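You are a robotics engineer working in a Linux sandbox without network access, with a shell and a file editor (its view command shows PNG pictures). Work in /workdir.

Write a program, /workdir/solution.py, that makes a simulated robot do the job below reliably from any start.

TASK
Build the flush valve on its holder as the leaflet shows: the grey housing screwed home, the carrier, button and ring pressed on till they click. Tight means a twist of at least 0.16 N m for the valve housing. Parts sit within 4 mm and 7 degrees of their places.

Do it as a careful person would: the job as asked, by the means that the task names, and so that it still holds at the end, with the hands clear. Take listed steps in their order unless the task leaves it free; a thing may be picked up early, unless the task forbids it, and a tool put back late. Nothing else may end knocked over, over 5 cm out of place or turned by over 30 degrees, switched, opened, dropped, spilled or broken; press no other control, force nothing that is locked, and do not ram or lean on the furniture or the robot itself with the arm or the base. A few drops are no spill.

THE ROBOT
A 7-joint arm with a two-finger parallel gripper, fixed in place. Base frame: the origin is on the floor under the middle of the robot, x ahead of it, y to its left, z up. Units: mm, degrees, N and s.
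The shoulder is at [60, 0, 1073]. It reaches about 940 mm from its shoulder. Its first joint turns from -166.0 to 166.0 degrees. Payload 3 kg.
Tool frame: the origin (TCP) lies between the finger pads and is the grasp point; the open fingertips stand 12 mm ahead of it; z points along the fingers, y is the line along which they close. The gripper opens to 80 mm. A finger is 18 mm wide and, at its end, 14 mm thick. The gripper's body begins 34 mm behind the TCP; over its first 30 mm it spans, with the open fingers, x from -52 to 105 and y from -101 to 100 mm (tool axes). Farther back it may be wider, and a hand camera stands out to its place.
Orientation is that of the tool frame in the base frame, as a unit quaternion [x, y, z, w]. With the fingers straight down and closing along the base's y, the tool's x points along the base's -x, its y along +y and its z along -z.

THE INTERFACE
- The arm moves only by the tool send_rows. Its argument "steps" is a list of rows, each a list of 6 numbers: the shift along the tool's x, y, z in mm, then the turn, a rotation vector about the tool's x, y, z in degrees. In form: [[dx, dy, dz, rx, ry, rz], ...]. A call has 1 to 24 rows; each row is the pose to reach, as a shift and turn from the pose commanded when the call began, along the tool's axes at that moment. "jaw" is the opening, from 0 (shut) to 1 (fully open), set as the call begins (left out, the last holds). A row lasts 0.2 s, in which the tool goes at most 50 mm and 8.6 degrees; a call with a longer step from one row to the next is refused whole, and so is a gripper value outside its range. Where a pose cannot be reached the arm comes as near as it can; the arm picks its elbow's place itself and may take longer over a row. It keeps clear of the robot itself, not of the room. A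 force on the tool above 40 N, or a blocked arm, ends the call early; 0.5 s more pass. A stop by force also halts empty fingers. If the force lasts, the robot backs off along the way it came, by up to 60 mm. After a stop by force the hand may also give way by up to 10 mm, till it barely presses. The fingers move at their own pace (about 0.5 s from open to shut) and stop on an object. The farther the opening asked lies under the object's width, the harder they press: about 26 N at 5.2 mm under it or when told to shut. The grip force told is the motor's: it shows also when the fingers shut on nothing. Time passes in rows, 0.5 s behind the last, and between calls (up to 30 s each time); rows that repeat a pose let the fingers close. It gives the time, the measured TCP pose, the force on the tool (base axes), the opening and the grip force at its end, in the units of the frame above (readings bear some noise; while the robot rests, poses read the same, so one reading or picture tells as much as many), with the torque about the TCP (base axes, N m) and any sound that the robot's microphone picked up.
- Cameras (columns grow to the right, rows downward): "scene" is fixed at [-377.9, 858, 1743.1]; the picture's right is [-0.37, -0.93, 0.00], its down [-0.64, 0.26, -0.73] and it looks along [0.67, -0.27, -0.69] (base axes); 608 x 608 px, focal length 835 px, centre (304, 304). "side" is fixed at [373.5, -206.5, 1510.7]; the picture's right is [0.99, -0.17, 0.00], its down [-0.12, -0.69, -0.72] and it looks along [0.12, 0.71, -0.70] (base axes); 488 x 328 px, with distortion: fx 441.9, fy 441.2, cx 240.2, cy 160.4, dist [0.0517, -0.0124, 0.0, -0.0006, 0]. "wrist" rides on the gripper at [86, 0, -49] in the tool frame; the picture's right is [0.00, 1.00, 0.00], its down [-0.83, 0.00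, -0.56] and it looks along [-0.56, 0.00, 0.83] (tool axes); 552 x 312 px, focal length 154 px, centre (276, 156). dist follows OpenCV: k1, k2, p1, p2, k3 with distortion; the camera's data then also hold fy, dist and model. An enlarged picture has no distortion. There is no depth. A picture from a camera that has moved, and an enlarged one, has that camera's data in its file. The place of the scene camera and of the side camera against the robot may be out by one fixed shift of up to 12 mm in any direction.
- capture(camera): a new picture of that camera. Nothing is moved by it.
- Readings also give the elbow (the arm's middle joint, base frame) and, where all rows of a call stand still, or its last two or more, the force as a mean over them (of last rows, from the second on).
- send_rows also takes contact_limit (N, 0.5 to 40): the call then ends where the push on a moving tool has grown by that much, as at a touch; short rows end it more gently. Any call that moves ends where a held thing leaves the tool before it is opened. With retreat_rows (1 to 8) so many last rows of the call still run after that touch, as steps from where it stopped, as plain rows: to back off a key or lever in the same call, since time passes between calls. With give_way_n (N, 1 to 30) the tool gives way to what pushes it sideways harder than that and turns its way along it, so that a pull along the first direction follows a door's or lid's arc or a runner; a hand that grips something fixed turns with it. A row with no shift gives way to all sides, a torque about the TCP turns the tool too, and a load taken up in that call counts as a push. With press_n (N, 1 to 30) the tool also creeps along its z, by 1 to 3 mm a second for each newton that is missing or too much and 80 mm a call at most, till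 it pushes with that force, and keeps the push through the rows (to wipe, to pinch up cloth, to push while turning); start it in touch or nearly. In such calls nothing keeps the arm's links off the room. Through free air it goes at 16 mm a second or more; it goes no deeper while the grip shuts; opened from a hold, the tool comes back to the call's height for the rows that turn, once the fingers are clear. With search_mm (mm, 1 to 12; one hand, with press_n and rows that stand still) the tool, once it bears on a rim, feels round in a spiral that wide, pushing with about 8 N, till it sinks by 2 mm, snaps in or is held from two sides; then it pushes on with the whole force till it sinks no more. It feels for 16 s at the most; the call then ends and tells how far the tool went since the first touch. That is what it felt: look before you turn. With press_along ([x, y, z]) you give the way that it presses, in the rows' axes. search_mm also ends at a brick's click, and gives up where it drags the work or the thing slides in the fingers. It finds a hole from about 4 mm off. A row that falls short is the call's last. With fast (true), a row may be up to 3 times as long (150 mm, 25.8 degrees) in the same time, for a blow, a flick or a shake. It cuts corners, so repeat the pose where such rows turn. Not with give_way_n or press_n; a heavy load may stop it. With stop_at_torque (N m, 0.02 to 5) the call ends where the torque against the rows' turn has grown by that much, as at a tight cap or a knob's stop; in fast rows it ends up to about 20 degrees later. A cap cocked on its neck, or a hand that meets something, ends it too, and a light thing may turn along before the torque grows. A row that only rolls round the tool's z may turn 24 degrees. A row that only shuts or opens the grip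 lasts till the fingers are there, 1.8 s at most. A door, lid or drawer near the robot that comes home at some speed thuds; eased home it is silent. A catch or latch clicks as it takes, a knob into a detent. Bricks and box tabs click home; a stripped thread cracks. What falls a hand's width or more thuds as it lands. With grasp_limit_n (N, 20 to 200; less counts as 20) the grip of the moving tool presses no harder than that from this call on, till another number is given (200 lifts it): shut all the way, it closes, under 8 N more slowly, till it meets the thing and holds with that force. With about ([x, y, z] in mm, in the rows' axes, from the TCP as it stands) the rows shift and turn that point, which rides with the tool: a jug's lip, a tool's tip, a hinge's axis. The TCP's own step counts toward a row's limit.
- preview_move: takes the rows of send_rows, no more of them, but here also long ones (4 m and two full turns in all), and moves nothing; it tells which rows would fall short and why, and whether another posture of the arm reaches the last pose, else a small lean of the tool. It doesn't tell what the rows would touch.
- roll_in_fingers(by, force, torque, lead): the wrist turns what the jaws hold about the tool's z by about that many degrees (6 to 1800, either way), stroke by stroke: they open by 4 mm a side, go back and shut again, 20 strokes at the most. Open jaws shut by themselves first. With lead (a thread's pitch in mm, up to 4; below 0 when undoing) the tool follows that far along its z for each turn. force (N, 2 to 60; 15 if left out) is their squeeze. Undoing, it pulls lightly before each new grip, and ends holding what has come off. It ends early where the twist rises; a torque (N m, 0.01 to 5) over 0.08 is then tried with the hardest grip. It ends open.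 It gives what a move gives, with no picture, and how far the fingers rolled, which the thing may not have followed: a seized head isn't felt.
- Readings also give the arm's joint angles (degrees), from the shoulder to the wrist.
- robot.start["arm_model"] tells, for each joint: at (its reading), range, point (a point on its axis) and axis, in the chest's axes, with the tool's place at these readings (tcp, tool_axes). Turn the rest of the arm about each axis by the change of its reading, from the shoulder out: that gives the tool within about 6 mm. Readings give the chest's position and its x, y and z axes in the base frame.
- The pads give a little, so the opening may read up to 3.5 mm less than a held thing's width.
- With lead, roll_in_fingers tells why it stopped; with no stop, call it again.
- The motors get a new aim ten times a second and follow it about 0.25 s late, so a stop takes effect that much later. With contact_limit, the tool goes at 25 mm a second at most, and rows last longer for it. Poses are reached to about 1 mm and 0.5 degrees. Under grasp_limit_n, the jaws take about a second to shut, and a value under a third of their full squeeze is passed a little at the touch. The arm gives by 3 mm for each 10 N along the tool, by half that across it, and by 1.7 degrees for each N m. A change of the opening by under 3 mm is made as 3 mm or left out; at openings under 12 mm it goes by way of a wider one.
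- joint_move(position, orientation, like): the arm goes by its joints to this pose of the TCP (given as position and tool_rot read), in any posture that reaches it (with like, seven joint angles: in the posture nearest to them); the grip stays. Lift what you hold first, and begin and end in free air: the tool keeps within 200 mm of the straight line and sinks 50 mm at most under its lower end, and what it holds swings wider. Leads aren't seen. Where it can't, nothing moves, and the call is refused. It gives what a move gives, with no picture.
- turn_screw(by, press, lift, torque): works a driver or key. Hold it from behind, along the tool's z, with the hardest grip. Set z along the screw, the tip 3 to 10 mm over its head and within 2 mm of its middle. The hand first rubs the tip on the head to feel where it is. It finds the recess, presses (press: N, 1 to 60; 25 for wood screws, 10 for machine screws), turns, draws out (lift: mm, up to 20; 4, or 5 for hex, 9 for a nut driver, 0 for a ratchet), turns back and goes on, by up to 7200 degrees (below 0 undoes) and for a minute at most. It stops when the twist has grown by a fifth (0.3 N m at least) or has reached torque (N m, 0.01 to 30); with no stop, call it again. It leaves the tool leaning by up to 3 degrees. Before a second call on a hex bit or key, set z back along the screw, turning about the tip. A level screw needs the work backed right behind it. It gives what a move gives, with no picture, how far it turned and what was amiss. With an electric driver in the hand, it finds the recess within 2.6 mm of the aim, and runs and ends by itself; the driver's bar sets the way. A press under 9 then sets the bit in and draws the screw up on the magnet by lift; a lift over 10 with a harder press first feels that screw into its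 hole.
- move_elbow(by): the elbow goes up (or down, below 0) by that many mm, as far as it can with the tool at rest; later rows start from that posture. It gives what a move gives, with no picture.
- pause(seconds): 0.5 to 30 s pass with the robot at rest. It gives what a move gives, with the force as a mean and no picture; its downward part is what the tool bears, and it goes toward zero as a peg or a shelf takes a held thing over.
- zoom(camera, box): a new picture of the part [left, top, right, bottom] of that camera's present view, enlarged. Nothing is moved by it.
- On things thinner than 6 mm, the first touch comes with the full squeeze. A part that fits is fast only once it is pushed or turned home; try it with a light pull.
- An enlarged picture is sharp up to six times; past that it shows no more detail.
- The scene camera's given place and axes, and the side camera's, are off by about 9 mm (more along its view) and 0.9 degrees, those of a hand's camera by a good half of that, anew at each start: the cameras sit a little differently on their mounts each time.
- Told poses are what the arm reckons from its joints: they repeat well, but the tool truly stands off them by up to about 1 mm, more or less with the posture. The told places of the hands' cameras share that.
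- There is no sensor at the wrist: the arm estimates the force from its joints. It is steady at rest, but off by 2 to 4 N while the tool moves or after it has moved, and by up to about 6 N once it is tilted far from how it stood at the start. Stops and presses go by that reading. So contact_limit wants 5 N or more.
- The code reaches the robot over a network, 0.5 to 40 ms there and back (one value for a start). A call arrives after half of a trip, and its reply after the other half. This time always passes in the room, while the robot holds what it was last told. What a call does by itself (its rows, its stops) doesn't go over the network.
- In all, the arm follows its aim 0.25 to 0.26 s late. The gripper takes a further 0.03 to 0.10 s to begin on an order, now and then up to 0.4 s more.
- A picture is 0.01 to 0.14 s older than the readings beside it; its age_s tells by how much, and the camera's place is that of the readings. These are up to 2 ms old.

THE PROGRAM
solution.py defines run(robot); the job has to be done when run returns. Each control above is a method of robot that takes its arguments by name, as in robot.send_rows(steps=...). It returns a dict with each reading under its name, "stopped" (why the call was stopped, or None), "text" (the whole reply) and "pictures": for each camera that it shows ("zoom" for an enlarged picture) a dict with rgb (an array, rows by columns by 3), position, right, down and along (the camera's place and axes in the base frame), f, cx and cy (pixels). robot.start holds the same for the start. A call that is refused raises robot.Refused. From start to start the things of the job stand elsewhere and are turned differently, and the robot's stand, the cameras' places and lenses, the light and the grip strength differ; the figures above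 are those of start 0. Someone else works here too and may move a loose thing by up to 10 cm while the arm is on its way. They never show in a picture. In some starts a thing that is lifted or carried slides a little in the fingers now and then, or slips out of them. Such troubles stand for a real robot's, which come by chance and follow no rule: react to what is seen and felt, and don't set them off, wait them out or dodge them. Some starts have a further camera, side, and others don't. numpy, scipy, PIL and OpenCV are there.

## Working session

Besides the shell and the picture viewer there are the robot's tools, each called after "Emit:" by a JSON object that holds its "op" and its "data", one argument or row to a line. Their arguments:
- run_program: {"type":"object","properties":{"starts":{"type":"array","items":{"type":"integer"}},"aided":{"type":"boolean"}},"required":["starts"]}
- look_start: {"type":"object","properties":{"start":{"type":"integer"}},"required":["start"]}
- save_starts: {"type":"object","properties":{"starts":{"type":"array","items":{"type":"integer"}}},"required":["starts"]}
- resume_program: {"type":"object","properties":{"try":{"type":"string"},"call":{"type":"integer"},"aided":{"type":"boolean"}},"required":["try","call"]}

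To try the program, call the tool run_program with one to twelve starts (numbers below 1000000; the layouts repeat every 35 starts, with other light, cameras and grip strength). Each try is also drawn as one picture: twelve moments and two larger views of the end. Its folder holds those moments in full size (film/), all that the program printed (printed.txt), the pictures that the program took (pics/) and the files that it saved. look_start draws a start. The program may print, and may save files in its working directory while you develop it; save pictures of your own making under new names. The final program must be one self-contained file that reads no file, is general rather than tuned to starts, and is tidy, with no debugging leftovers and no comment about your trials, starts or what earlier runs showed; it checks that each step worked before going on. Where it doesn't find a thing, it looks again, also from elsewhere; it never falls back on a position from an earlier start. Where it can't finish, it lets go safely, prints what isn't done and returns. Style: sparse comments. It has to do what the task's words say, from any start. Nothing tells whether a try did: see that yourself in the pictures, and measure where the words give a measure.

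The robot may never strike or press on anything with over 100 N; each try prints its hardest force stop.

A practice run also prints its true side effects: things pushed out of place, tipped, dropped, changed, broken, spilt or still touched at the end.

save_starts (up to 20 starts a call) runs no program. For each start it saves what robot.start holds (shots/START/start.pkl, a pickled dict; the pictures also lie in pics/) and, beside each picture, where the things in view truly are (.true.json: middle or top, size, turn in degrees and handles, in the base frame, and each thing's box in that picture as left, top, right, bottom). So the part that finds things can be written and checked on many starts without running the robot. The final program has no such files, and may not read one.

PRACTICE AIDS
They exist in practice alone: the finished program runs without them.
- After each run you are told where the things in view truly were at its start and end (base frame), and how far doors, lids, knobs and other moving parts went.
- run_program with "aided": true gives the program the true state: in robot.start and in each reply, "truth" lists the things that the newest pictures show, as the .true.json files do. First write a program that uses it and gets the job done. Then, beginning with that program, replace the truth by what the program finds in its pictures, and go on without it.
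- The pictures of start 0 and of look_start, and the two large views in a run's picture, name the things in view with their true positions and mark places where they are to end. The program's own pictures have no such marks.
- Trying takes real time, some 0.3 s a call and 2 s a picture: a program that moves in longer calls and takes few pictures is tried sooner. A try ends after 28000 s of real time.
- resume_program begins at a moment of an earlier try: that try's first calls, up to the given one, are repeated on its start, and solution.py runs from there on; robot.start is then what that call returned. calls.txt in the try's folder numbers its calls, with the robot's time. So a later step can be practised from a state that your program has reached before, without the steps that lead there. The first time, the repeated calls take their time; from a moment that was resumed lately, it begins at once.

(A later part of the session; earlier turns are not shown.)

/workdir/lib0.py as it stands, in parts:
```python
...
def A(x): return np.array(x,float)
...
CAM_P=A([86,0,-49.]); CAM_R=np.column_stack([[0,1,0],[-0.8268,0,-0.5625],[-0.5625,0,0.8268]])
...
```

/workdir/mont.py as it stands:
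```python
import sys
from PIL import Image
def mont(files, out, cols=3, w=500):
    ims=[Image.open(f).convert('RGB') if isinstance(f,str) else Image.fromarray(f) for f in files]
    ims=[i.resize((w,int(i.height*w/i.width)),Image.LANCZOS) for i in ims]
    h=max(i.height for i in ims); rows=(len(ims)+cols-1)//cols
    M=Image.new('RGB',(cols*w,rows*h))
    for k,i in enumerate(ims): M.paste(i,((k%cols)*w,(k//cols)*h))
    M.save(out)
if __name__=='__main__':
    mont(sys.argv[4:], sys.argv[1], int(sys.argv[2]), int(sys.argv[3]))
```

```bash
cd /workdir; ls; sed -i 's/H=A(\[430,505,790\])/H=A([458,512,790])/' solution.py; tail -25 solution.py
```

```text
lib0.py
mont.py
pics
runs
shots
solution.py
start0
v
    pic=r['pictures']['zoom']; pic['tcp']=a.p.copy(); pic['R']=a.R.copy(); pic['q']=a.q.copy(); pic['cp']=a.cp.copy(); pic['cR']=a.cR.copy(); pic['box']=box; pic['truth']=r.get('truth')
    return pic
def view_pose(P,yaw,tilt,dist,off=0):
    R=tool_R(yaw,tilt); o=np.radians(off)
    ray=R@CAM_R@A([0,np.sin(o),np.cos(o)])
    return A(P)-ray*dist-R@CAM_P, R
def run(robot):
    a=Arm(robot); T={t['name']:A(t['centre']) for t in robot.start['truth']}
    H=A([458,512,790]); out=[]
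    def look(name,P,yaw,tilt,dist,half,off=0):
        p,R=view_pose(P,yaw,tilt,dist,off)
        r=a.go(p,R); print(name,np.round(p),r['stopped'],r.get('out of reach, approached as far as the arm can'),r['joint angles'], np.round(a.p-a.cp,2))
        pic=wzoom(a,P,half); pic['name']=name; out.append(pic)
    for yaw,tilt,dist,off in [(230,0,220,0),(170,0,220,0),(290,0,220,0),(350,0,220,0),(350,30,220,0),(290,30,220,-20),(230,20,170,0),(230,-20,170,0),(230,0,300,-25),(200,0,170,10),(260,0,170,0)]:
        look('base',H,yaw,tilt,dist,50,off)
    for n,yaws,dist,half in [('valve seal',[230,200],150,30),('button carrier',[230,270],150,35),('small float',[230,270],150,30),('half flush button',[220,280],130,20),('full flush ring',[200,260],140,30),('valve housing',[200,260,300],180,60)]:
        for yaw in yaws:
            a.go([a.cp[0],a.cp[1],920]); p,R=view_pose(T[n],yaw,0,dist); a.go([p[0],p[1],920],R)
            look(n,T[n],yaw,0,dist,half)
    a.go([a.cp[0],a.cp[1],960])
    for n,yaws,dist,half in [('overflow pipe',[250,300],230,90),('large float',[250,320],260,30)]:
        for yaw in yaws:
            p,R=view_pose(T[n],yaw,0,dist); a.go([p[0],p[1],960],R)
            look(n,T[n],yaw,0,dist,half)
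    pickle.dump(out,open('geo0.pkl','wb'))
```

Emit:
{"op": "run_program", "data": {
  "starts": [0],
  "aided": true
}}

```text
start 0: the program ran to its end; ended at 91 s after 87 calls; force stops 0; side effects: none; picture: runs/004_start0/film.png
truly, at the start (base frame, mm): valve seal middle [462.0, 628.0, 744.0], turned 140.0 degrees; overflow pipe middle [202.0, 628.0, 815.0], turned 20.0 degrees; large float middle [241.0, 707.0, 760.0], turned -53.0 degrees; small float middle [589.0, 532.0, 753.0], turned 47.0 degrees; valve housing middle [729.0, 275.0, 769.0], turned 79.0 degrees; button carrier middle [386.0, 673.0, 757.0], turned -96.0 degrees; half flush button middle [402.0, 366.0, 749.0], turned -144.0 degrees; full flush ring middle [657.0, 205.0, 746.0], turned 154.0 degrees
truly, at the end (base frame, mm): valve seal middle [462.0, 628.0, 744.0], turned 140.0 degrees; overflow pipe middle [202.0, 628.0, 815.0], turned 20.0 degrees; large float middle [241.0, 707.0, 760.0], turned -53.0 degrees; small float middle [589.0, 532.0, 753.0], turned 47.0 degrees; valve housing middle [729.0, 275.0, 769.0], turned 79.0 degrees; button carrier middle [386.0, 673.0, 757.0], turned -96.0 degrees; half flush button middle [402.0, 366.0, 749.0], turned -144.0 degrees; full flush ring middle [657.0, 205.0, 746.0], turned 154.0 degrees; flush valve leaflet middle [633.0, 755.0, 873.0], turned -60.0 degrees
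, 30.1, 9.1, 99.0, -5.9, 51.6, -117.5] [ 0.52 -0.04 -0.1 ]
base [425. 518. 924.] None None [62.9, 22.3, -3.7, 114.3, -43.4, 40.8, -77.6] [-0.46  0.04 -0.07]
base [420. 615. 916.] None None [68.5, 57.5, -5.8, 51.5, -15.8, 92.7, -43.2] [-0.16 -0.15  0.12]
base [472. 529. 879.] None None [58.9, 47.2, -10.1, 73.9, 7.7, 79.6, -1.9] [ 0.19 -0.16  0.37]
base [432. 481. 873.] None None [62.1, 22.7, -8.5, 128.7, 10.5, 8.9, -5.2] [ 0.04 -0.68 -0.04]
base [ 482.  541. 1037.] None None [60.9, 26.4, -11.0, 87.3, 5.3, 66.8, -1.1] [-0.05 -0.32 -0.12]
base [427. 501. 863.] None None [67.9, 29.3, -14.7, 111.4, 10.7, 40.5, 27.1] [ 0.21 -0.16  0.58]
base [456. 503. 882.] None None [56.0, 29.3, -4.6, 106.9, 3.3, 43.7, -30.7] [0.37 0.08 0.14]
valve seal [463. 629. 819.] None None [62.6, 54.1, -7.4, 73.3, 7.7, 52.9, 3.4] [0.66 0.06 0.98]
valve seal [464. 629. 819.] None None [65.8, 54.7, -12.1, 73.1, 12.3, 53.8, 31.3] [ 0.57 -0.26  0.08]
button carrier [387. 674. 832.] None None [69.0, 53.2, -6.9, 72.8, 6.7, 54.4, 11.0] [-0.04  0.06  1.18]
button carrier [386. 675. 832.] None None [64.6, 53.0, -0.5, 73.0, 0.2, 54.1, -25.8] [ 0.2  -0.33 -0.22]
small float [590. 533. 828.] None None [50.7, 54.3, -8.1, 71.7, 8.1, 54.5, -8.6] [ 0.16 -0.04 -0.02]
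small float [589. 534. 828.] None None [46.6, 53.9, -2.0, 71.8, 1.8, 54.4, -45.5] [0.4  0.08 0.48]
half flush button [412. 374. 807.] None None [57.5, 22.8, -9.6, 133.8, 9.7, 24.1, -0.3] [0.54 0.12 0.22]
half flush button [400. 379. 807.] None None [55.1, 22.1, -6.3, 134.8, 5.9, 23.4, -56.1] [ 0.64 -0.08 -0.18]
full flush ring [664. 207. 813.] None None [38.9, 38.9, -20.9, 106.0, 20.6, 38.9, -14.1] [-0.31 -0.38  0.45]
full flush ring [658. 212. 813.] None None [31.8, 36.8, -12.7, 107.4, 12.3, 37.1, -68.4] [ 0.44 -0.24  1.35]
valve housing [715. 270. 869.] None None [39.4, 43.7, -21.1, 87.4, 18.0, 52.5, -7.5] [ 0.03 -0.48 -0.02]
valve housing [726. 260. 869.] None None [31.3, 43.2, -12.5, 85.8, 11.0, 52.0, -64.7] [-0.75 -0.38  0.48]
valve housing [737. 262. 869.] None None [25.9, 44.8, -6.2, 82.3, 5.4, 53.2, -101.8] [-0.42 -0.39 -0.52]
overflow pipe [187. 587. 956.] None None [71.1, 16.6, 7.0, 114.4, -2.7, 49.2, 9.7] [-0.16 -0.34 -0.06]
overflow pipe [224. 590. 956.] None None [64.8, 18.6, 10.4, 111.7, -4.4, 50.2, -42.6] [ 0.01 -0.24  0.34]
large float [220. 650. 926.] None None [72.3, 29.9, 4.5, 98.4, -2.9, 51.8, 7.9] [-0.39 -0.28  0.13]
large float [287. 668. 926.] None None [60.2, 37.1, 13.9, 87.4, -10.2, 56.9, -62.8] [-0.55  0.03  1.03]
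```

```bash
cd /workdir; ls runs/004_start0; python3 - <<'EOF'
import pickle, numpy as np, glob
from mont import mont
f=glob.glob('/workdir/**/geo0.pkl',recursive=True); print(f)
o=pickle.load(open(f[0],'rb'))
mont([p['rgb'] for p in o[:12]],'v/a.png',3,552)
mont([p['rgb'] for p in o[12:]],'v/b.png',4,500)
for p in o:
    print(p['name'],p['rgb'].shape,p['f'],np.round(p['R'].T@(p['position']-p['tcp']),1),np.round(p['cR'].T@(p['position']-p['cp']),1))
print([t for t in o[16]['truth'] if 'leaf' in t['name']])
EOF
```

```text
calls.txt
film
film.png
geo0.pkl
pics
printed.txt
solution.py
['/workdir/runs/004_start0/geo0.pkl']
base (312, 552, 3) 685.8 [ 86.    0.3 -48.6] [ 85.4  -1.  -49.1]
base (312, 552, 3) 685.8 [ 85.9   0.2 -49. ] [ 86.    0.3 -49. ]
base (312, 552, 3) 686.7 [ 85.6   0.  -49.3] [ 85.7   0.5 -49.8]
base (312, 552, 3) 685.8 [ 85.8  -0.  -49.3] [ 86.3  -0.7 -49.2]
base (312, 552, 3) 685.8 [ 86.3  -0.1 -49. ] [ 85.7  -0.2 -49.5]
base (312, 552, 3) 640.9 [ 85.8  -0.3 -49.1] [ 86.3  -0.1 -48.7]
base (312, 552, 3) 528.2 [ 85.8   0.  -49.1] [ 86.   -0.1 -49.5]
base (312, 552, 3) 528.2 [ 86.    0.7 -48.9] [ 86.5   0.2 -48.9]
base (312, 552, 3) 842.0 [ 85.7  -0.2 -49. ] [ 86.   -0.4 -48.9]
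base (312, 552, 3) 522.5 [ 85.9   0.1 -49.5] [ 85.9   0.5 -49.8]
base (312, 552, 3) 531.5 [ 85.6   0.4 -48.8] [ 85.6  -0.5 -48.7]
valve seal (312, 552, 3) 780.2 [ 85.6   0.3 -49.2] [ 85.2  -0.4 -50.1]
valve seal (312, 552, 3) 775.3 [ 85.9   0.5 -49.1] [ 85.4   0.  -49.4]
button carrier (312, 552, 3) 669.6 [ 85.7   0.4 -49. ] [ 85.7   0.5 -50.1]
button carrier (312, 552, 3) 667.6 [ 85.9  -0.2 -49.1] [ 86.1  -0.  -49.1]
small float (312, 552, 3) 780.2 [ 85.9  -0.2 -49.1] [ 85.8  -0.2 -49.1]
small float (312, 552, 3) 787.4 [ 85.5  -0.1 -49.3] [ 85.3  -0.3 -49.9]
half flush button (312, 552, 3) 924.4 [ 85.9   0.1 -49.1] [ 85.3  -0.3 -49.4]
half flush button (312, 552, 3) 924.4 [ 85.7  -0.  -49.3] [ 85.8  -0.5 -49.2]
full flush ring (312, 552, 3) 728.3 [ 85.9   0.1 -49. ] [ 86.2   0.  -49.6]
full flush ring (312, 552, 3) 728.3 [ 85.8   0.  -48.7] [ 85.9  -0.5 -50.2]
valve housing (312, 552, 3) 466.7 [ 85.9   0.2 -49.3] [ 86.   -0.1 -49.4]
valve housing (312, 552, 3) 466.7 [ 85.6  -0.  -48.9] [ 86.2   0.7 -49.3]
valve housing (312, 552, 3) 466.7 [ 85.8  -0.3 -49.4] [ 86.    0.1 -48.9]
overflow pipe (312, 552, 3) 399.3 [ 85.7  -0.1 -49.2] [ 86.    0.2 -49.2]
overflow pipe (312, 552, 3) 399.3 [ 85.6  -0.1 -49. ] [ 85.7  -0.2 -49.5]
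large float (312, 552, 3) 924.4 [ 85.6   0.1 -48.9] [ 86.    0.3 -49. ]
large float (312, 552, 3) 924.4 [ 86.2  -0.2 -48.9] [ 85.6   0.5 -50.3]
[{'name': 'flush valve leaflet', 'centre': [633.0, 755.0, 873.0], 'size': [420.0, 193.0, 265.0], 'yaw': -60.0, 'tilt': 0, 'foot_top_z': [740.0, 1005.0]}]
```

View /workdir/v/a.png

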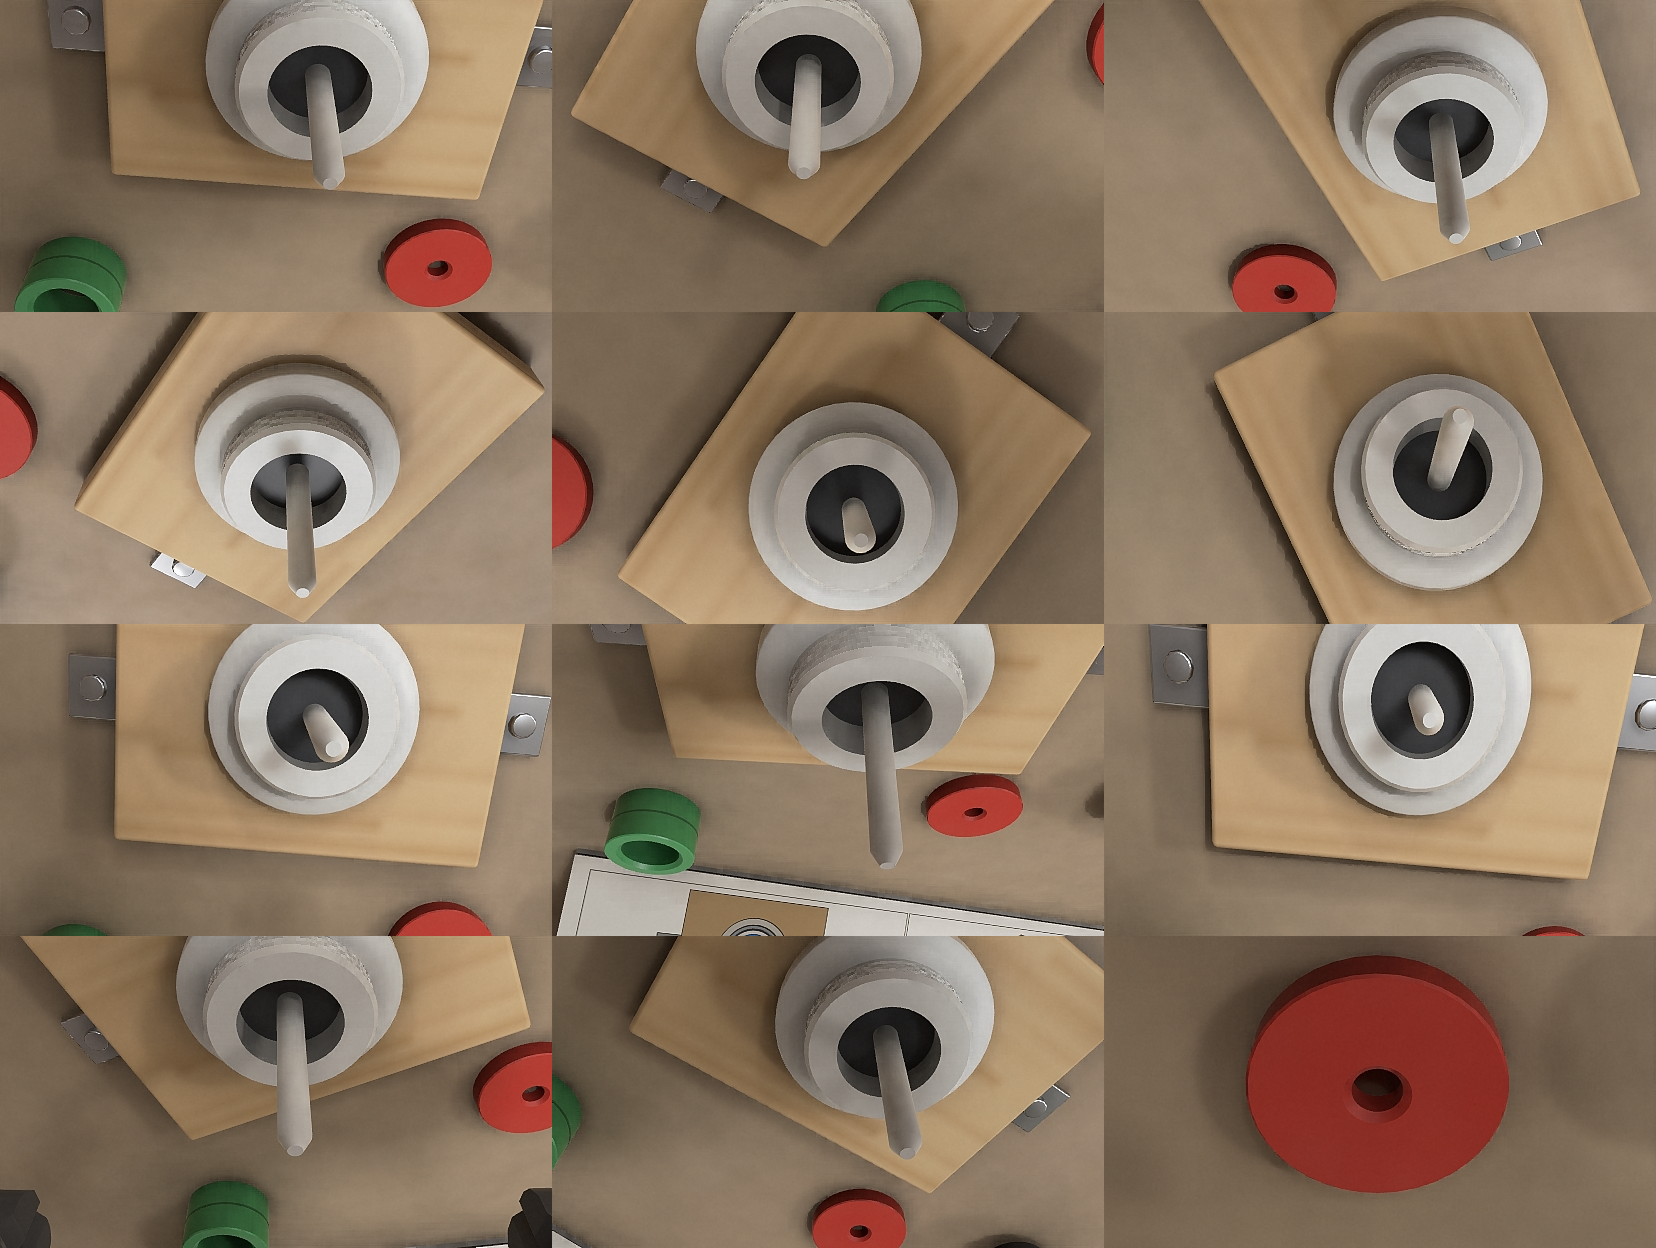

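View /workdir/v/b.png

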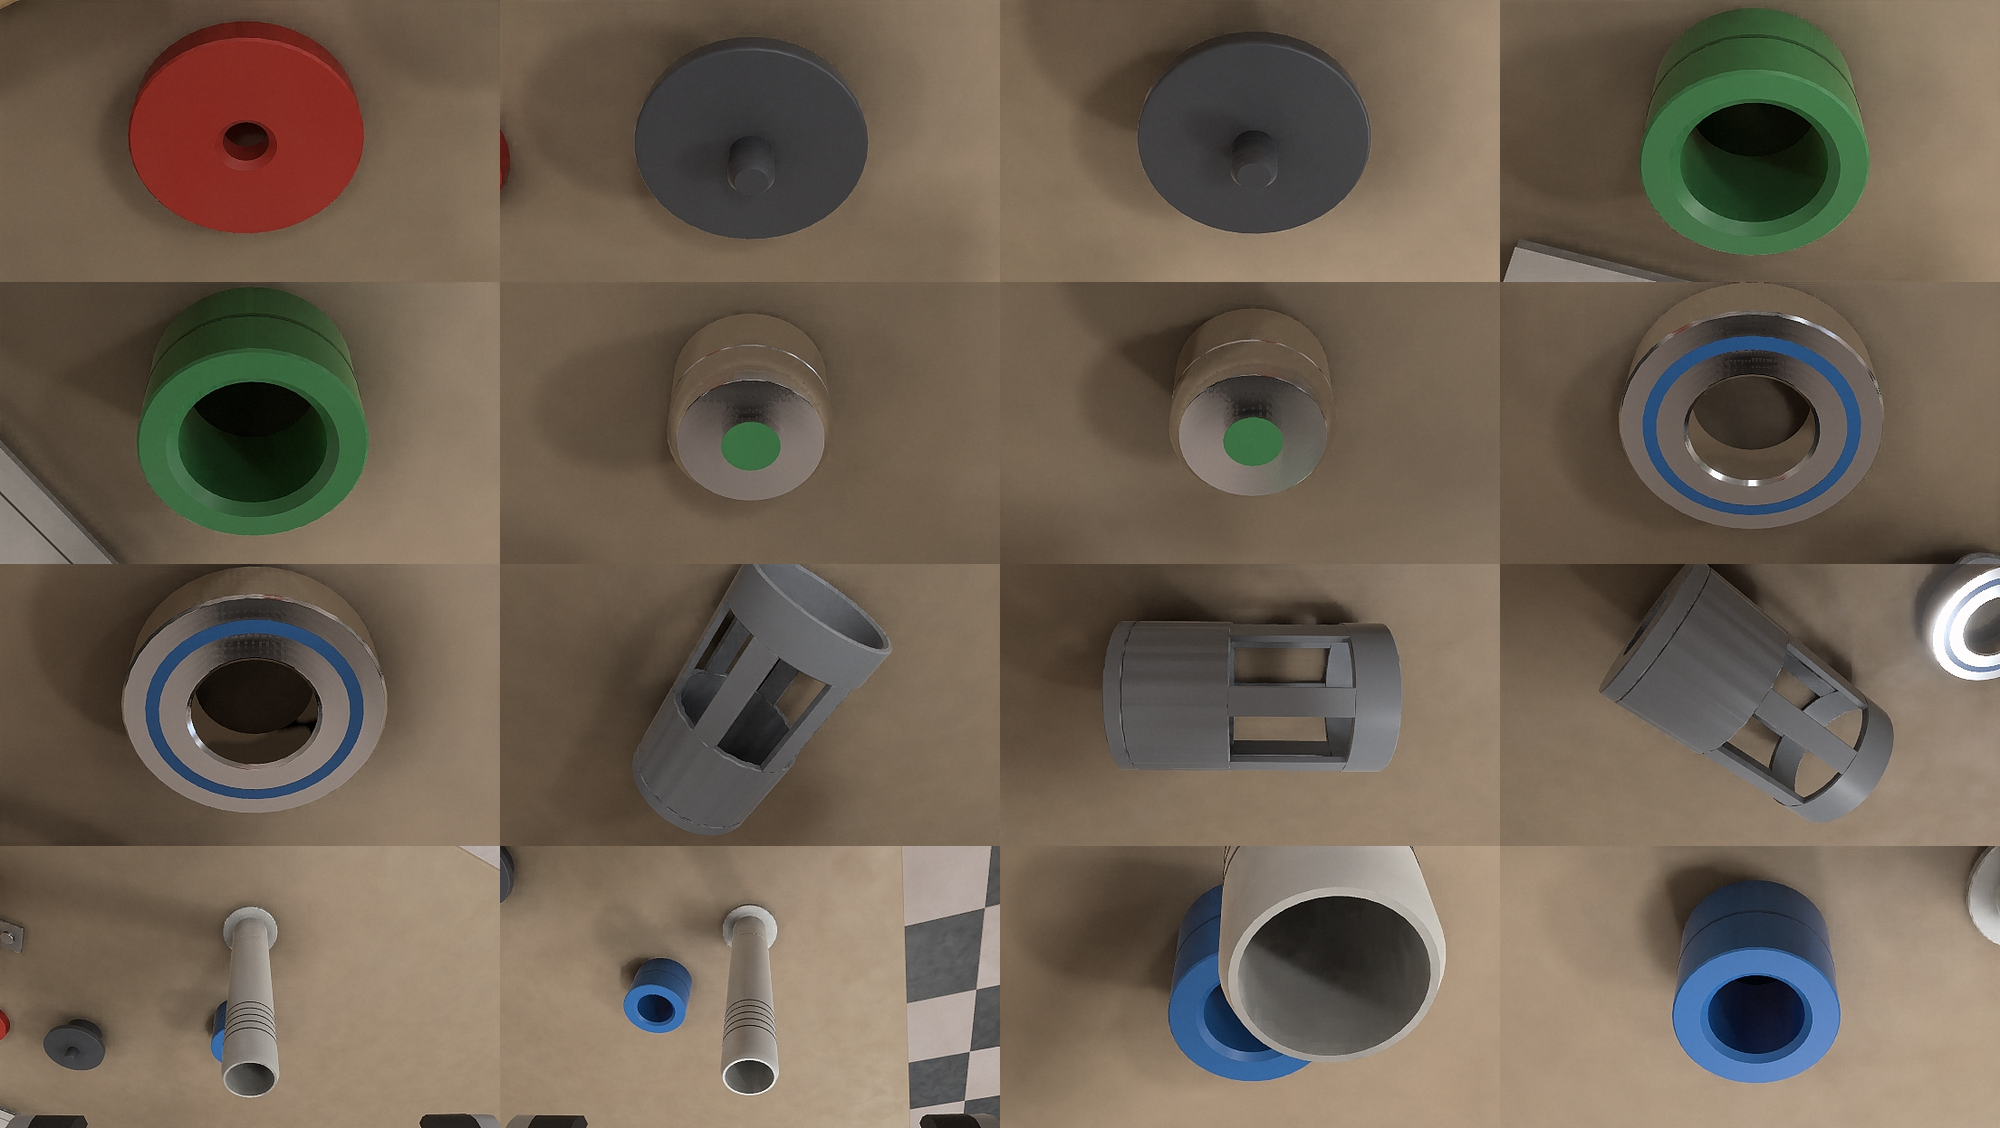

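```bash
cd /workdir; cat > t_cal0.py <<'EOF'
import pickle, numpy as np
from scipy.optimize import least_squares
from lib0 import *
o=pickle.load(open('runs/004_start0/geo0.pkl','rb'))
tips=[(329,184),(252,173),(351,238),(302,281),(309,231),(355,103),(334,126),(335,240),(328,94),(295,214),(355,217)]
seal={0:(438,269),2:(180,292),7:(422,189),9:(534,159),10:(306,296),11:(274,156)}
def proj(p,x,P):
    R=p['R']@CAM_R@Rot.from_rotvec(x[3:6],degrees=True).as_matrix(); C=p['tcp']+p['R']@(CAM_P+x[:3])
    d=R.T@(P-C); return A([p['cx']+p['f']*d[0]/d[2],p['cy']+p['f']*d[1]/d[2]])
def res(x):
    return np.concatenate([proj(o[i],x,x[6:9])-t for i,t in enumerate(tips)]+[proj(o[i],x,x[9:12])-t for i,t in seal.items()])
s=least_squares(res,np.r_[np.zeros(6),458,512,830,462,628,748]); print(s.x.round(2), s.fun.round(1))
EOF
python3 t_cal0.py
```

```text
[-7.1600e+00 -6.7000e-01  8.9000e+00 -3.9000e-01  9.0000e-02  5.0000e-02
  4.3907e+02  5.0869e+02  8.2704e+02  4.6319e+02  6.2714e+02  7.4638e+02] [ 1.5 -0.9 -0.7 -0.9  0.3  0.7  1.7 -1.1 -1.4 -1.2  0.8  1.4  0.1  0.7
 -3.1  1.4 -0.6 -0.2  0.3  0.6  1.6 -0.4  0.8  0.5 -0.8  0.8 -1.9 -0.
  1.  -0.3  0.2 -0.2 -0.2 -0.7]
```

```bash
cd /workdir; mkdir -p src; cat > src/a_base.py <<'EOF'
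"""Builds the flush valve on its holder, guided by the wrist camera."""
import cv2
import numpy as np
from scipy.optimize import least_squares
from scipy.spatial.transform import Rotation

UP = np.array([0.0, 0.0, 1.0])


def vec(*xs):
    return np.array(xs, float)


def unit(v):
    return v / np.linalg.norm(v, axis=-1, keepdims=True)


def flat(v):
    return vec(v[0], v[1], 0.0)


def turn(rotvec_deg):
    return Rotation.from_rotvec(rotvec_deg, degrees=True).as_matrix()


def heading(deg):
    return vec(np.cos(np.radians(deg)), np.sin(np.radians(deg)), 0.0)


def bearing(v):
    return float(np.degrees(np.arctan2(v[1], v[0])))


def angle(a, b):
    return float(np.degrees(np.arccos(np.clip(unit(a) @ unit(b), -1, 1))))


def across(axis):
    a = unit(np.cross(axis, UP if abs(axis[2]) < 0.7 else vec(0, 1, 0)))
    return a, np.cross(axis, a)


def hand(yaw, tilt=0.0):
    """Tool axes with the camera toward yaw; with tilt the fingers point that way and the camera rises."""
    s, c = np.sin(np.radians(tilt)), np.cos(np.radians(tilt))
    z, x = s * heading(yaw) - c * UP, c * heading(yaw) + s * UP
    return np.column_stack([x, np.cross(z, x), z])

EOF
cat > t_geo.py <<'EOF'
exec(open('src/a_base.py').read())
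import pickle
from lib0 import CAM_P, CAM_R
o=pickle.load(open('runs/004_start0/geo0.pkl','rb'))
def pose(p,x):
    R=p['R']; tcp=(p['tcp']+p['position']-R@CAM_P)/2
    return tcp+R@(CAM_P+x[:3]), R@CAM_R@turn(x[3:6])
def proj(p,x,P):
    C,R=pose(p,x); d=(P-C)@R; return np.stack([p['cx']+p['f']*d[...,0]/d[...,2],p['cy']+p['f']*d[...,1]/d[...,2]],-1)-0.5
def ring(c,r,z,n=90):
    a=np.linspace(0,2*np.pi,n,endpoint=False); return np.stack([c[0]+r*np.cos(a),c[1]+r*np.sin(a),np.full(n,z)],1)
def rect(p,x,c,z,half,px=0.1):
    g=np.arange(-half,half,px); X,Y=np.meshgrid(g,-g); P=np.stack([c[0]+X,c[1]+Y,np.full_like(X,z)],-1)
    uv=proj(p,x,P).astype(np.float32); return cv2.remap(p['rgb'],uv[...,0],uv[...,1],cv2.INTER_CUBIC)
def hough(ps,x,c,rs,zs,part=None):
    out=np.zeros((len(zs),len(rs)))
    a=np.linspace(0,2*np.pi,120,endpoint=False); d=np.stack([np.cos(a),np.sin(a),0*a],1)
    for p in ps:
        im=cv2.GaussianBlur(np.log(p['rgb'].astype(np.float32)+15),(0,0),0.7)
        gx=cv2.Sobel(im,-1,1,0)/8; gy=cv2.Sobel(im,-1,0,1)/8
        for i,z in enumerate(zs):
            P=vec(c[0],c[1],z)+rs[:,None,None]*d[None]
            uv=proj(p,x,P).astype(np.float32); t=np.roll(uv,-1,1)-np.roll(uv,1,1); t=unit(t)
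            a_=cv2.remap(gx,uv[...,0],uv[...,1],cv2.INTER_LINEAR); b_=cv2.remap(gy,uv[...,0],uv[...,1],cv2.INTER_LINEAR)
            g=np.linalg.norm(a_*t[...,1:2]-b_*t[...,0:1],axis=-1)
            out[i]+=np.sqrt(g).mean(1)
    return out/len(ps)
def peaks(h,rs,zs,n=10):
    from scipy.ndimage import maximum_filter
    m=(h==maximum_filter(h,size=(9,9))); idx=np.argwhere(m); idx=sorted(idx,key=lambda k:-h[tuple(k)])[:n]
    return [(round(float(rs[j]),1),round(float(zs[i]),1),round(float(h[i,j]),2)) for i,j in idx]
if __name__=='__main__':
    x=vec(-7.16,-0.67,8.9,-0.39,0.09,0.05)
    rs=np.arange(1,40,0.2); zs=np.arange(750,832,0.25)
    h=hough(o[:11],x,(439.07,508.69),rs,zs); print(peaks(h,rs,zs,14))
    cv2.imwrite('v/a.png',cv2.resize((h[::-1]/h.max()*255).astype(np.uint8),None,fx=3,fy=3))
EOF
python3 t_geo.py
```

```text
[(15.8, 781.8, 0.66), (4.2, 770.8, 0.38), (15.6, 770.8, 0.37), (35.8, 765.5, 0.34), (4.2, 781.8, 0.33), (4.2, 789.2, 0.33), (1.8, 827.5, 0.3), (13.0, 775.5, 0.29), (4.2, 821.0, 0.28), (1.2, 764.2, 0.26), (24.4, 781.8, 0.26), (3.4, 762.2, 0.25), (26.0, 780.0, 0.23), (2.0, 751.5, 0.23)]
```

View /workdir/v/a.png

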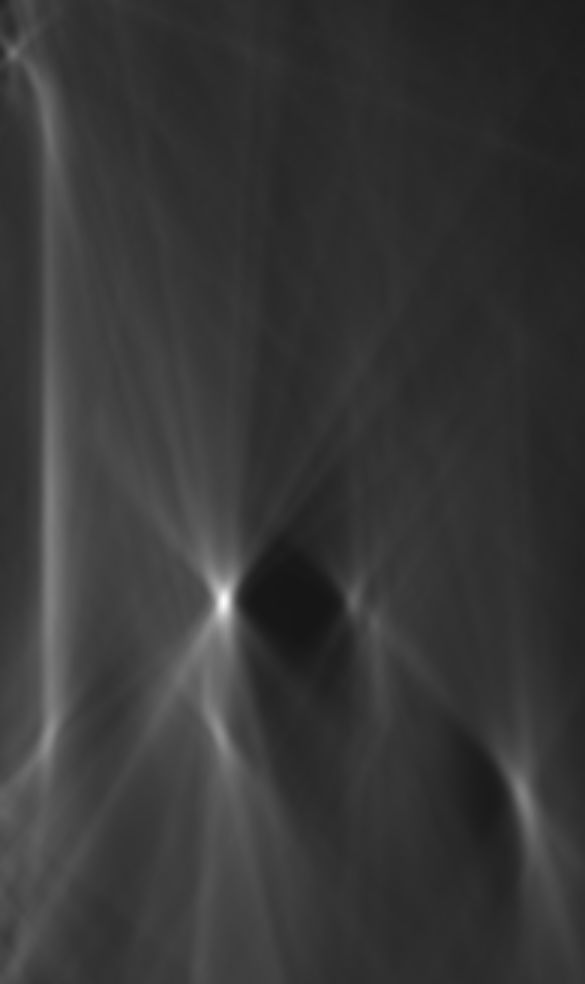

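```bash
cd /workdir; cat > src/b_vision.py <<'EOF'

# ---------------------------------------------------------------- shapes

class Shape:
    """A turned part: its section in (radius, height), the rims and walls that show as edges."""

    def __init__(self, section, rims, walls=(), faces=()):
        section = np.array(section, float)
        self.radius, self.height = section.max(axis=0)
        self.rims, self.walls, self.faces = rims, walls, faces
        grid = np.zeros((int(self.height * 10) + 20, int(self.radius * 10) + 20), np.uint8)
        cv2.fillPoly(grid, [np.round(section * 10 + (0, 10)).astype(np.int32)], 1)
        self.solid = cv2.erode(grid, np.ones((5, 5), np.uint8)) > 0


class Body:
    """A shape with the place of its foot and the direction of its axis."""

    def __init__(self, name, foot, axis=UP):
        self.name, self.shape = name, SHAPES[name]
        self.foot, self.axis = np.array(foot, float), unit(np.array(axis, float))

    def at(self, height):
        return self.foot + height * self.axis

    @property
    def middle(self):
        return self.at(self.shape.height / 2)

    @property
    def top(self):
        return self.at(self.shape.height)

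    def moved(self, origin, axes):
        return Body(self.name, origin + axes @ self.foot, axes @ self.axis)

    def seen_from(self, origin, axes):
        return Body(self.name, axes.T @ (self.foot - origin), axes.T @ self.axis)

    def circle(self, radius, height, n):
        a, b = across(self.axis)
        phi = np.linspace(0, 2 * np.pi, n, endpoint=False)[:, None]
        out = np.cos(phi) * a + np.sin(phi) * b
        return self.at(height) + radius * out, np.cross(self.axis, out)

    def edges(self, eye):
        """Points on the rims and on the walls' outlines, with the edges' directions."""
        points, ways = [], []
        for radius, height in self.shape.rims:
            p, w = self.circle(radius, height, int(np.clip(4 * radius, 24, 72)))
            points.append(p)
            ways.append(w)
        d = eye - self.foot
        d -= (d @ self.axis) * self.axis
        for radius, low, high in self.shape.walls:
            c = radius / max(np.linalg.norm(d), 1e-6)
            if c < 0.8:
                heights = np.linspace(low, high, int(np.clip((high - low) / 2, 3, 24)))[:, None]
                for side in (-1, 1):
                    out = c * unit(d) + side * np.sqrt(1 - c * c) * np.cross(self.axis, unit(d))
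                    points.append(self.foot + heights * self.axis + radius * out)
                    ways.append(np.tile(self.axis, (len(heights), 1)))
        return np.vstack(points), np.vstack(ways)

    def contains(self, points):
        d = points - self.foot
        height = d @ self.axis
        radius = np.sqrt(np.maximum((d * d).sum(-1) - height ** 2, 0))
        rows, cols = self.shape.solid.shape
        return self.shape.solid[np.clip(height * 10 + 10.5, 0, rows - 1).astype(int),
                                np.clip(radius * 10 + 0.5, 0, cols - 1).astype(int)]

    def hides(self, points, eye):
        rays = unit(eye - points)
        span = np.hypot(self.shape.radius, self.shape.height / 2)
        ahead = ((self.middle - points) * rays).sum(1)
        near = np.linalg.norm(points + ahead[:, None] * rays - self.middle, axis=1) < span
        hidden = np.zeros(len(points), bool)
        if near.any():
            t = np.maximum(ahead[near, None] + np.arange(-span, span, 0.7), 0.3)
            hidden[near] = self.contains(points[near, None] + t[..., None] * rays[near, None]).any(1)
        return hidden


# ---------------------------------------------------------------- pictures

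EYE = vec(86, 0, -49)
EYE_AXES = np.column_stack([vec(0, 1, 0), unit(vec(-0.8268, 0, -0.5625)), unit(vec(-0.5625, 0, 0.8268))])


def lookup(image, uv):
    shape = uv.shape[:-1]
    uv = uv.reshape(-1, 2).astype(np.float32)
    uv = np.vstack([uv, np.zeros((-len(uv) % 512, 2), np.float32)]).reshape(-1, 512, 2)
    out = cv2.remap(image, uv, None, cv2.INTER_LINEAR, borderMode=cv2.BORDER_REPLICATE)
    return out.reshape(-1, *image.shape[2:])[:int(np.prod(shape))].reshape(*shape, *image.shape[2:])


class View:
    """A picture of the wrist camera. mount holds the camera's shift and turn on the hand, shared by all views."""

    def __init__(self, picture, tcp, axes, width, mount):
        self.rgb = picture['rgb']
        self.f, self.centre = picture['f'], vec(picture['cx'], picture['cy']) - 0.5
        self.tcp, self.axes, self.width, self.mount = tcp, axes, width, mount
        self.size = vec(self.rgb.shape[1], self.rgb.shape[0])
        self.log = cv2.GaussianBlur(np.log(self.rgb.astype(np.float32) + 12), (0, 0), 0.8)

    @property
    def eye(self):
        return self.tcp + self.axes @ (EYE + self.mount[:3])

    def project(self, points, mount=None):
        mount = self.mount if mount is None else mount
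        d = ((points - self.tcp) @ self.axes - EYE - mount[:3]) @ (EYE_AXES @ turn(mount[3:]))
        return self.centre + self.f * d[..., :2] / np.maximum(d[..., 2:], 1.0)

    def on_plane(self, uv, height):
        d = np.concatenate([(uv - self.centre) / self.f, np.ones_like(uv[..., :1])], -1)
        d = d @ (self.axes @ EYE_AXES @ turn(self.mount[3:])).T
        return self.eye + d * (height - self.eye[2]) / np.minimum(d[..., 2:], -1e-3)

    def behind_hand(self, points):
        eye = EYE + self.mount[:3]
        rays = (points - self.tcp) @ self.axes - eye
        rays = np.where(np.abs(rays) < 1e-6, 1e-6, rays)
        gap = self.width / 2
        boxes = [((-25, -105, -100), (25, 105, -33))]
        for s in (-1, 1):
            boxes += [((-10.5, s * (gap - 0.5), -10), (10.5, s * (gap + 16), 13.5)),
                      ((-12, s * (gap + 3), -36), (12, s * (gap + 28), -7))]
        hidden = np.zeros(rays.shape[:-1], bool)
        for corners in boxes:
            a, b = (vec(*corners[0]) - eye) / rays, (vec(*corners[1]) - eye) / rays
            enter, leave = np.minimum(a, b).max(-1), np.maximum(a, b).min(-1)
            hidden |= (enter < leave) & (leave > 0) & (enter < 1.0)
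        return hidden

    def shows(self, points, bodies=()):
        uv = self.project(points)
        shown = ((uv > 3) & (uv < self.size - 4)).all(-1) & ~self.behind_hand(points)
        for body in bodies:
            shown &= ~body.hides(points, self.eye)
        return shown

    def outline(self, body, others=()):
        """The body's visible edge points, their pixels, normals in the picture and pixels per mm."""
        points, ways = body.edges(self.eye)
        shown = self.shows(points, [body, *others])
        points, ways = points[shown], ways[shown]
        uv = self.project(points)
        along = unit(self.project(points + 0.1 * ways) - uv + 1e-9)
        depth = (points - self.eye) @ self.axes @ EYE_AXES[:, 2]
        return points, uv, along[:, ::-1] * (1, -1), self.f / np.maximum(depth, 1.0)

    def edge_offsets(self, uv, normals, reach):
        """Distance along each normal to the likeliest edge within reach (pixels), and its strength."""
        steps = np.arange(-np.ceil(reach) - 1, np.ceil(reach) + 1.1, 0.5)
        along = normals[:, ::-1] * (1, -1)
        line = uv[:, None] + steps[None, :, None] * normals[:, None]
        colour = sum(lookup(self.log, line + k * along[:, None]) for k in (-1.5, 0, 1.5)) / 3
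        slope = np.linalg.norm(colour[:, 2:] - colour[:, :-2], axis=-1)
        before, here, after, steps = slope[:, :-2], slope[:, 1:-1], slope[:, 2:], steps[2:-2]
        merit = np.where((here >= before) & (here > after), np.sqrt(here), 0) * np.exp(-(steps / reach) ** 2)
        k = (np.arange(len(uv)), merit.argmax(1))
        shift = 0.25 * (after[k] - before[k]) / np.maximum(2 * here[k] - before[k] - after[k], 1e-6)
        return steps[k[1]] + np.clip(shift, -0.25, 0.25), np.where(merit[k] > 0, here[k], 0)

    def edge_merit(self, uv, normals):
        if not hasattr(self, 'tensor'):
            gx, gy = (cv2.Sobel(self.log, -1, i, 1 - i) / 8 for i in (1, 0))
            tensor = np.dstack([(gx * gx).sum(2), (gx * gy).sum(2), (gy * gy).sum(2)])
            self.tensor = cv2.GaussianBlur(tensor, (0, 0), 1.2)
        j = lookup(self.tensor, uv)
        nx, ny = normals[..., 0], normals[..., 1]
        square = j[..., 0] * nx * nx + 2 * j[..., 1] * nx * ny + j[..., 2] * ny * ny
        total = j[..., 0] + j[..., 2]
        return (2 * square - total) / (total + 6e-4)


def search(view, body, reach, others=(), plane=None, step=0.7):
    """Slides the body in a plane to where its outline meets most edges; gives the body and that merit."""
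    points, uv, normals, scale = view.outline(body, others)
    if len(points) < 12:
        return body, 0.0
    a, b = (vec(1, 0, 0), vec(0, 1, 0)) if plane is None else plane
    pick = np.linspace(0, len(points) - 1, min(len(points), 160)).astype(int)
    grid = np.arange(-reach, reach + 0.01, step)
    shifts = (grid[:, None, None] * a + grid[None, :, None] * b).reshape(-1, 3)
    merit = view.edge_merit(view.project(points[pick] + shifts[:, None]), normals[pick]).mean(1)
    return Body(body.name, body.foot + shifts[merit.argmax()], body.axis), float(merit.max())


def adjust(sights, place, spread, mount_spread=None, reaches=(2.0, 1.3, 0.8, 0.6)):
    """Least squares on edges. place(x) gives the bodies; sights are (view, index of body, bodies that hide it).

    Gives x and the share of outline points that lie on an edge."""
    spread = np.array(list(spread) + list(() if mount_spread is None else mount_spread), float)
    n = len(spread) - (0 if mount_spread is None else 6)
    mount = sights[0][0].mount
    x = np.zeros(len(spread))
    x[n:] = mount[:len(spread) - n]
    share = 0.0
    for reach in reaches:
        bodies, data = place(x[:n]), []
        for view, index, others in sights:
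            points, uv, normals, scale = view.outline(bodies[index], others)
            if len(points):
                offset, strength = view.edge_offsets(uv, normals, max(1.5, reach * np.median(scale)))
                weight = strength / (strength + 0.04)
                data.append((view, index, points, uv + offset[:, None] * normals, normals, scale, weight))
        if not data:
            return x[:n], 0.0

        def misses(y):
            now, out = place(y[:n]), []
            for view, index, points, found, normals, scale, _ in data:
                old, new = bodies[index], now[index]
                d = points - old.foot
                w = np.cross(old.axis, new.axis)
                uv = view.project(new.foot + d + np.cross(w, d), y[n:] if len(y) > n else None)
                out.append(((uv - found) * normals).sum(1) / scale)
            return np.concatenate(out)

        weight = np.concatenate([d[6] for d in data])
        grain = np.maximum(0.25, 0.7 / np.concatenate([d[5] for d in data]))
        for _ in range(4):
            miss = misses(x)
            slopes = np.column_stack([(misses(x + 0.01 * e) - miss) / 0.01 for e in np.eye(len(x))])
            w = weight / (1 + (miss / np.maximum(grain, reach / 3)) ** 2) / (2 * grain) ** 2
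            x = x - np.linalg.solve(slopes.T @ (w[:, None] * slopes) + np.diag(spread ** -2),
                                    slopes.T @ (w * miss) + x / spread ** 2)
        mount[:len(x) - n] = x[n:]
        share = float(np.mean((np.abs(misses(x)) < 2 * grain) & (weight > 0.33)))
    return x[:n], share


def fit(views, body, others=(), shift=(20, 20, 0.01), lean=0.001, axes=np.eye(3), pivot=0.0):
    """Refines one body; shift (mm along axes) and lean (degrees, about the height pivot) say how free it is."""
    a, b = across(body.axis)

    def place(x):
        axis = turn(x[3] * a + x[4] * b) @ body.axis
        return [Body(body.name, body.at(pivot) + axes @ x[:3] - pivot * axis, axis)]

    x, share = adjust([(view, 0, others) for view in views], place, [*shift, lean, lean])
    return place(x)[0], share

EOF
cat > src/c_parts.py <<'EOF'

SHAPES = {
    'base': Shape([(0, 0), (36, 0), (36, 8), (26, 8), (26, 22.5), (24.5, 24), (16, 24), (16, 13), (4.2, 13), (4.2, 64), (1.8, 70), (0, 70)],
                  rims=[(36, 8), (16, 24), (24.5, 24), (1.8, 70)], walls=[(4.2, 20, 63)]),
    'seal': Shape([(4.6, 0), (22, 0), (22, 8), (5.8, 8), (4.6, 6.8)], rims=[(22, 0), (22, 8)]),
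    'blue': Shape([(13.6, 0), (22.5, 0), (22.5, 40), (15.6, 40), (13.6, 38)], rims=[(22.5, 0), (22.5, 40)], walls=[(22.5, 2, 38)]),
    'green': Shape([(13.6, 0), (20.5, 0), (20.5, 26), (15.6, 26), (13.6, 24)], rims=[(20.5, 0), (20.5, 26)], walls=[(20.5, 2, 24)]),
    'pipe': Shape([(0, 0), (20.5, 0), (20.5, 4), (13, 4), (13, 148), (12, 150), (11, 150), (11, 30), (0, 30)], rims=[(20.5, 4), (11, 150)], walls=[(13, 10, 145)]),
    'carrier': Shape([(13, 0), (17, 0), (17, 18), (26, 18), (26, 23), (5, 23), (5, 33), (4, 34), (0, 34), (0, 18), (13, 18)], rims=[(26, 18), (26, 23)]),
    'button': Shape([(0, 0), (11.5, 0), (11.5, 15), (10, 17), (0, 17)], rims=[(4, 17), (10, 17)]),
    'ring': Shape([(12, 0), (24, 0), (24, 13), (12, 13)], rims=[(17, 13), (19.5, 13)]),
    'housing': Shape([(26, 0), (29, 0), (29, 100), (14, 100), (14, 95), (26, 95)], rims=[(29, 0), (29, 100)], walls=[(29, 2, 98)]),
}
EOF
cat > dev.py <<'EOF'
import pickle, glob, json, sys
for _f in sorted(glob.glob('/workdir/src/[a-e]_*.py')): exec(compile(open(_f).read(),_f,'exec'))
from mont import mont
np.set_printoptions(precision=2,suppress=True,linewidth=160)
def draw(view, bodies, others=(), k=2):
    im=cv2.resize(view.rgb,None,fx=k,fy=k,interpolation=cv2.INTER_CUBIC)
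    for b in bodies:
        _,uv,_,_=view.outline(b,[o for o in list(others)+list(bodies) if o is not b])
        for u in uv: cv2.circle(im,(int((u[0]+.5)*k),int((u[1]+.5)*k)),1,(255,0,255),-1)
    return im
def hough(views,body,rs,zs):
    out=np.zeros((len(zs),len(rs))); _,w=body.circle(1,0,120); d=np.cross(w,body.axis)
    for v in views:
        gx=cv2.Sobel(v.log,-1,1,0)/8; gy=cv2.Sobel(v.log,-1,0,1)/8
        for i,z in enumerate(zs):
            uv=v.project(body.at(z)+rs[:,None,None]*d[None]); t=unit(np.roll(uv,-1,1)-np.roll(uv,1,1)+1e-9)
            out[i]+=np.sqrt(np.linalg.norm(lookup(gx,uv)*t[...,1:2]-lookup(gy,uv)*t[...,0:1],axis=-1)).mean(1)
    return out/len(views)
def peaks(h,rs,zs,n=10):
    from scipy.ndimage import maximum_filter
    m=(h==maximum_filter(h,size=(9,7))); idx=sorted(np.argwhere(m),key=lambda k:-h[tuple(k)])[:n]
    return [(round(float(rs[j]),1),round(float(zs[i]),1),round(float(h[i,j]),2)) for i,j in idx]
EOF
cat > t1.py <<'EOF'
from dev import *
o=pickle.load(open('runs/004_start0/geo0.pkl','rb'))
mount=vec(-7.16,-0.67,8.9,-0.39,0.09,0.05)
V=[View(p,(p['tcp']+p['position']-p['R']@EYE)/2,p['R'],80,mount) for p in o]
b0=vec(439.07,508.69,758)
x,sh=adjust([(v,0,[]) for v in V[:11]],lambda x:[Body('base',b0+x)],[10,10,10],[8,8,8,1,1,1])
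print(b0+x,sh,mount); base=Body('base',b0+x)
for v in V[:11]:
    b,s=fit([v],base); print(b.foot-base.foot,round(s,2))
rs=np.arange(1,40,0.1); zs=np.arange(-5,75,0.2); print(peaks(hough(V[:11],base,rs,zs),rs,zs,12))
T={'seal':(462,628),'carrier':(386,673),'green':(589,532),'button':(402,366),'ring':(657,205),'pipe':(202,628),'blue':(241,707)}
idx={'seal':[11,12],'carrier':[13,14],'green':[15,16],'button':[17,18],'ring':[19,20],'pipe':[24,25],'blue':[27]}
ims=[draw(V[0],[base])]
for n in T:
    b=Body(n,[*T[n],740]); vs=[V[i] for i in idx[n]]
    b,m=search(vs[0],b,4); b,s=fit(vs,b,shift=(10,10,5)); print(n,b.foot-vec(*T[n],740),round(m,2),round(s,2))
    ims.append(draw(vs[0],[b]))
mont(ims,'v/a.png',2,900)
EOF
python3 t1.py
```

```text
[439.02 508.6  758.57] 0.8856825749167592 [-6.   -0.66  6.7  -0.42  0.04  0.32]
[-0.14 -0.21 -0.  ] 0.97
[-0.05  0.19  0.  ] 0.95
[-0.04 -0.13  0.  ] 0.97
[-0.22  0.57  0.  ] 0.98
[ 0.1  -0.08  0.  ] 0.96
[-0.17  0.1  -0.  ] 0.96
[ 0.09 -0.19  0.  ] 0.93
[-1.53  0.08 -0.  ] 0.97
[ 0.09 -0.07 -0.  ] 0.93
[ 0.2  -0.01  0.  ] 0.98
[0.02 0.12 0.  ] 0.96
[(16.0, 24.0, 0.72), (15.7, 13.0, 0.42), (4.2, 12.6, 0.4), (36.0, 7.8, 0.39), (4.3, 16.2, 0.36), (4.3, 23.4, 0.36), (4.3, 26.6, 0.35), (4.3, 31.2, 0.35), (4.1, 65.4, 0.34), (1.8, 70.0, 0.32), (13.2, 17.6, 0.29), (24.7, 24.0, 0.27)]
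seal [-0.86 -2.04  3.03] 0.57 0.76
carrier [ 1.03 -0.03  0.88] 0.86 0.83
green [ 0.17 -0.84  1.36] 0.76 0.93
button [ 0.71 -0.19 -0.01] 0.74 1.0
ring [-0.78  0.56  0.7 ] 0.66 0.63
pipe [ 1.46 -0.44  1.09] 0.88 0.98
blue [ 3.76 -2.94  5.96] 0.83 0.99
```

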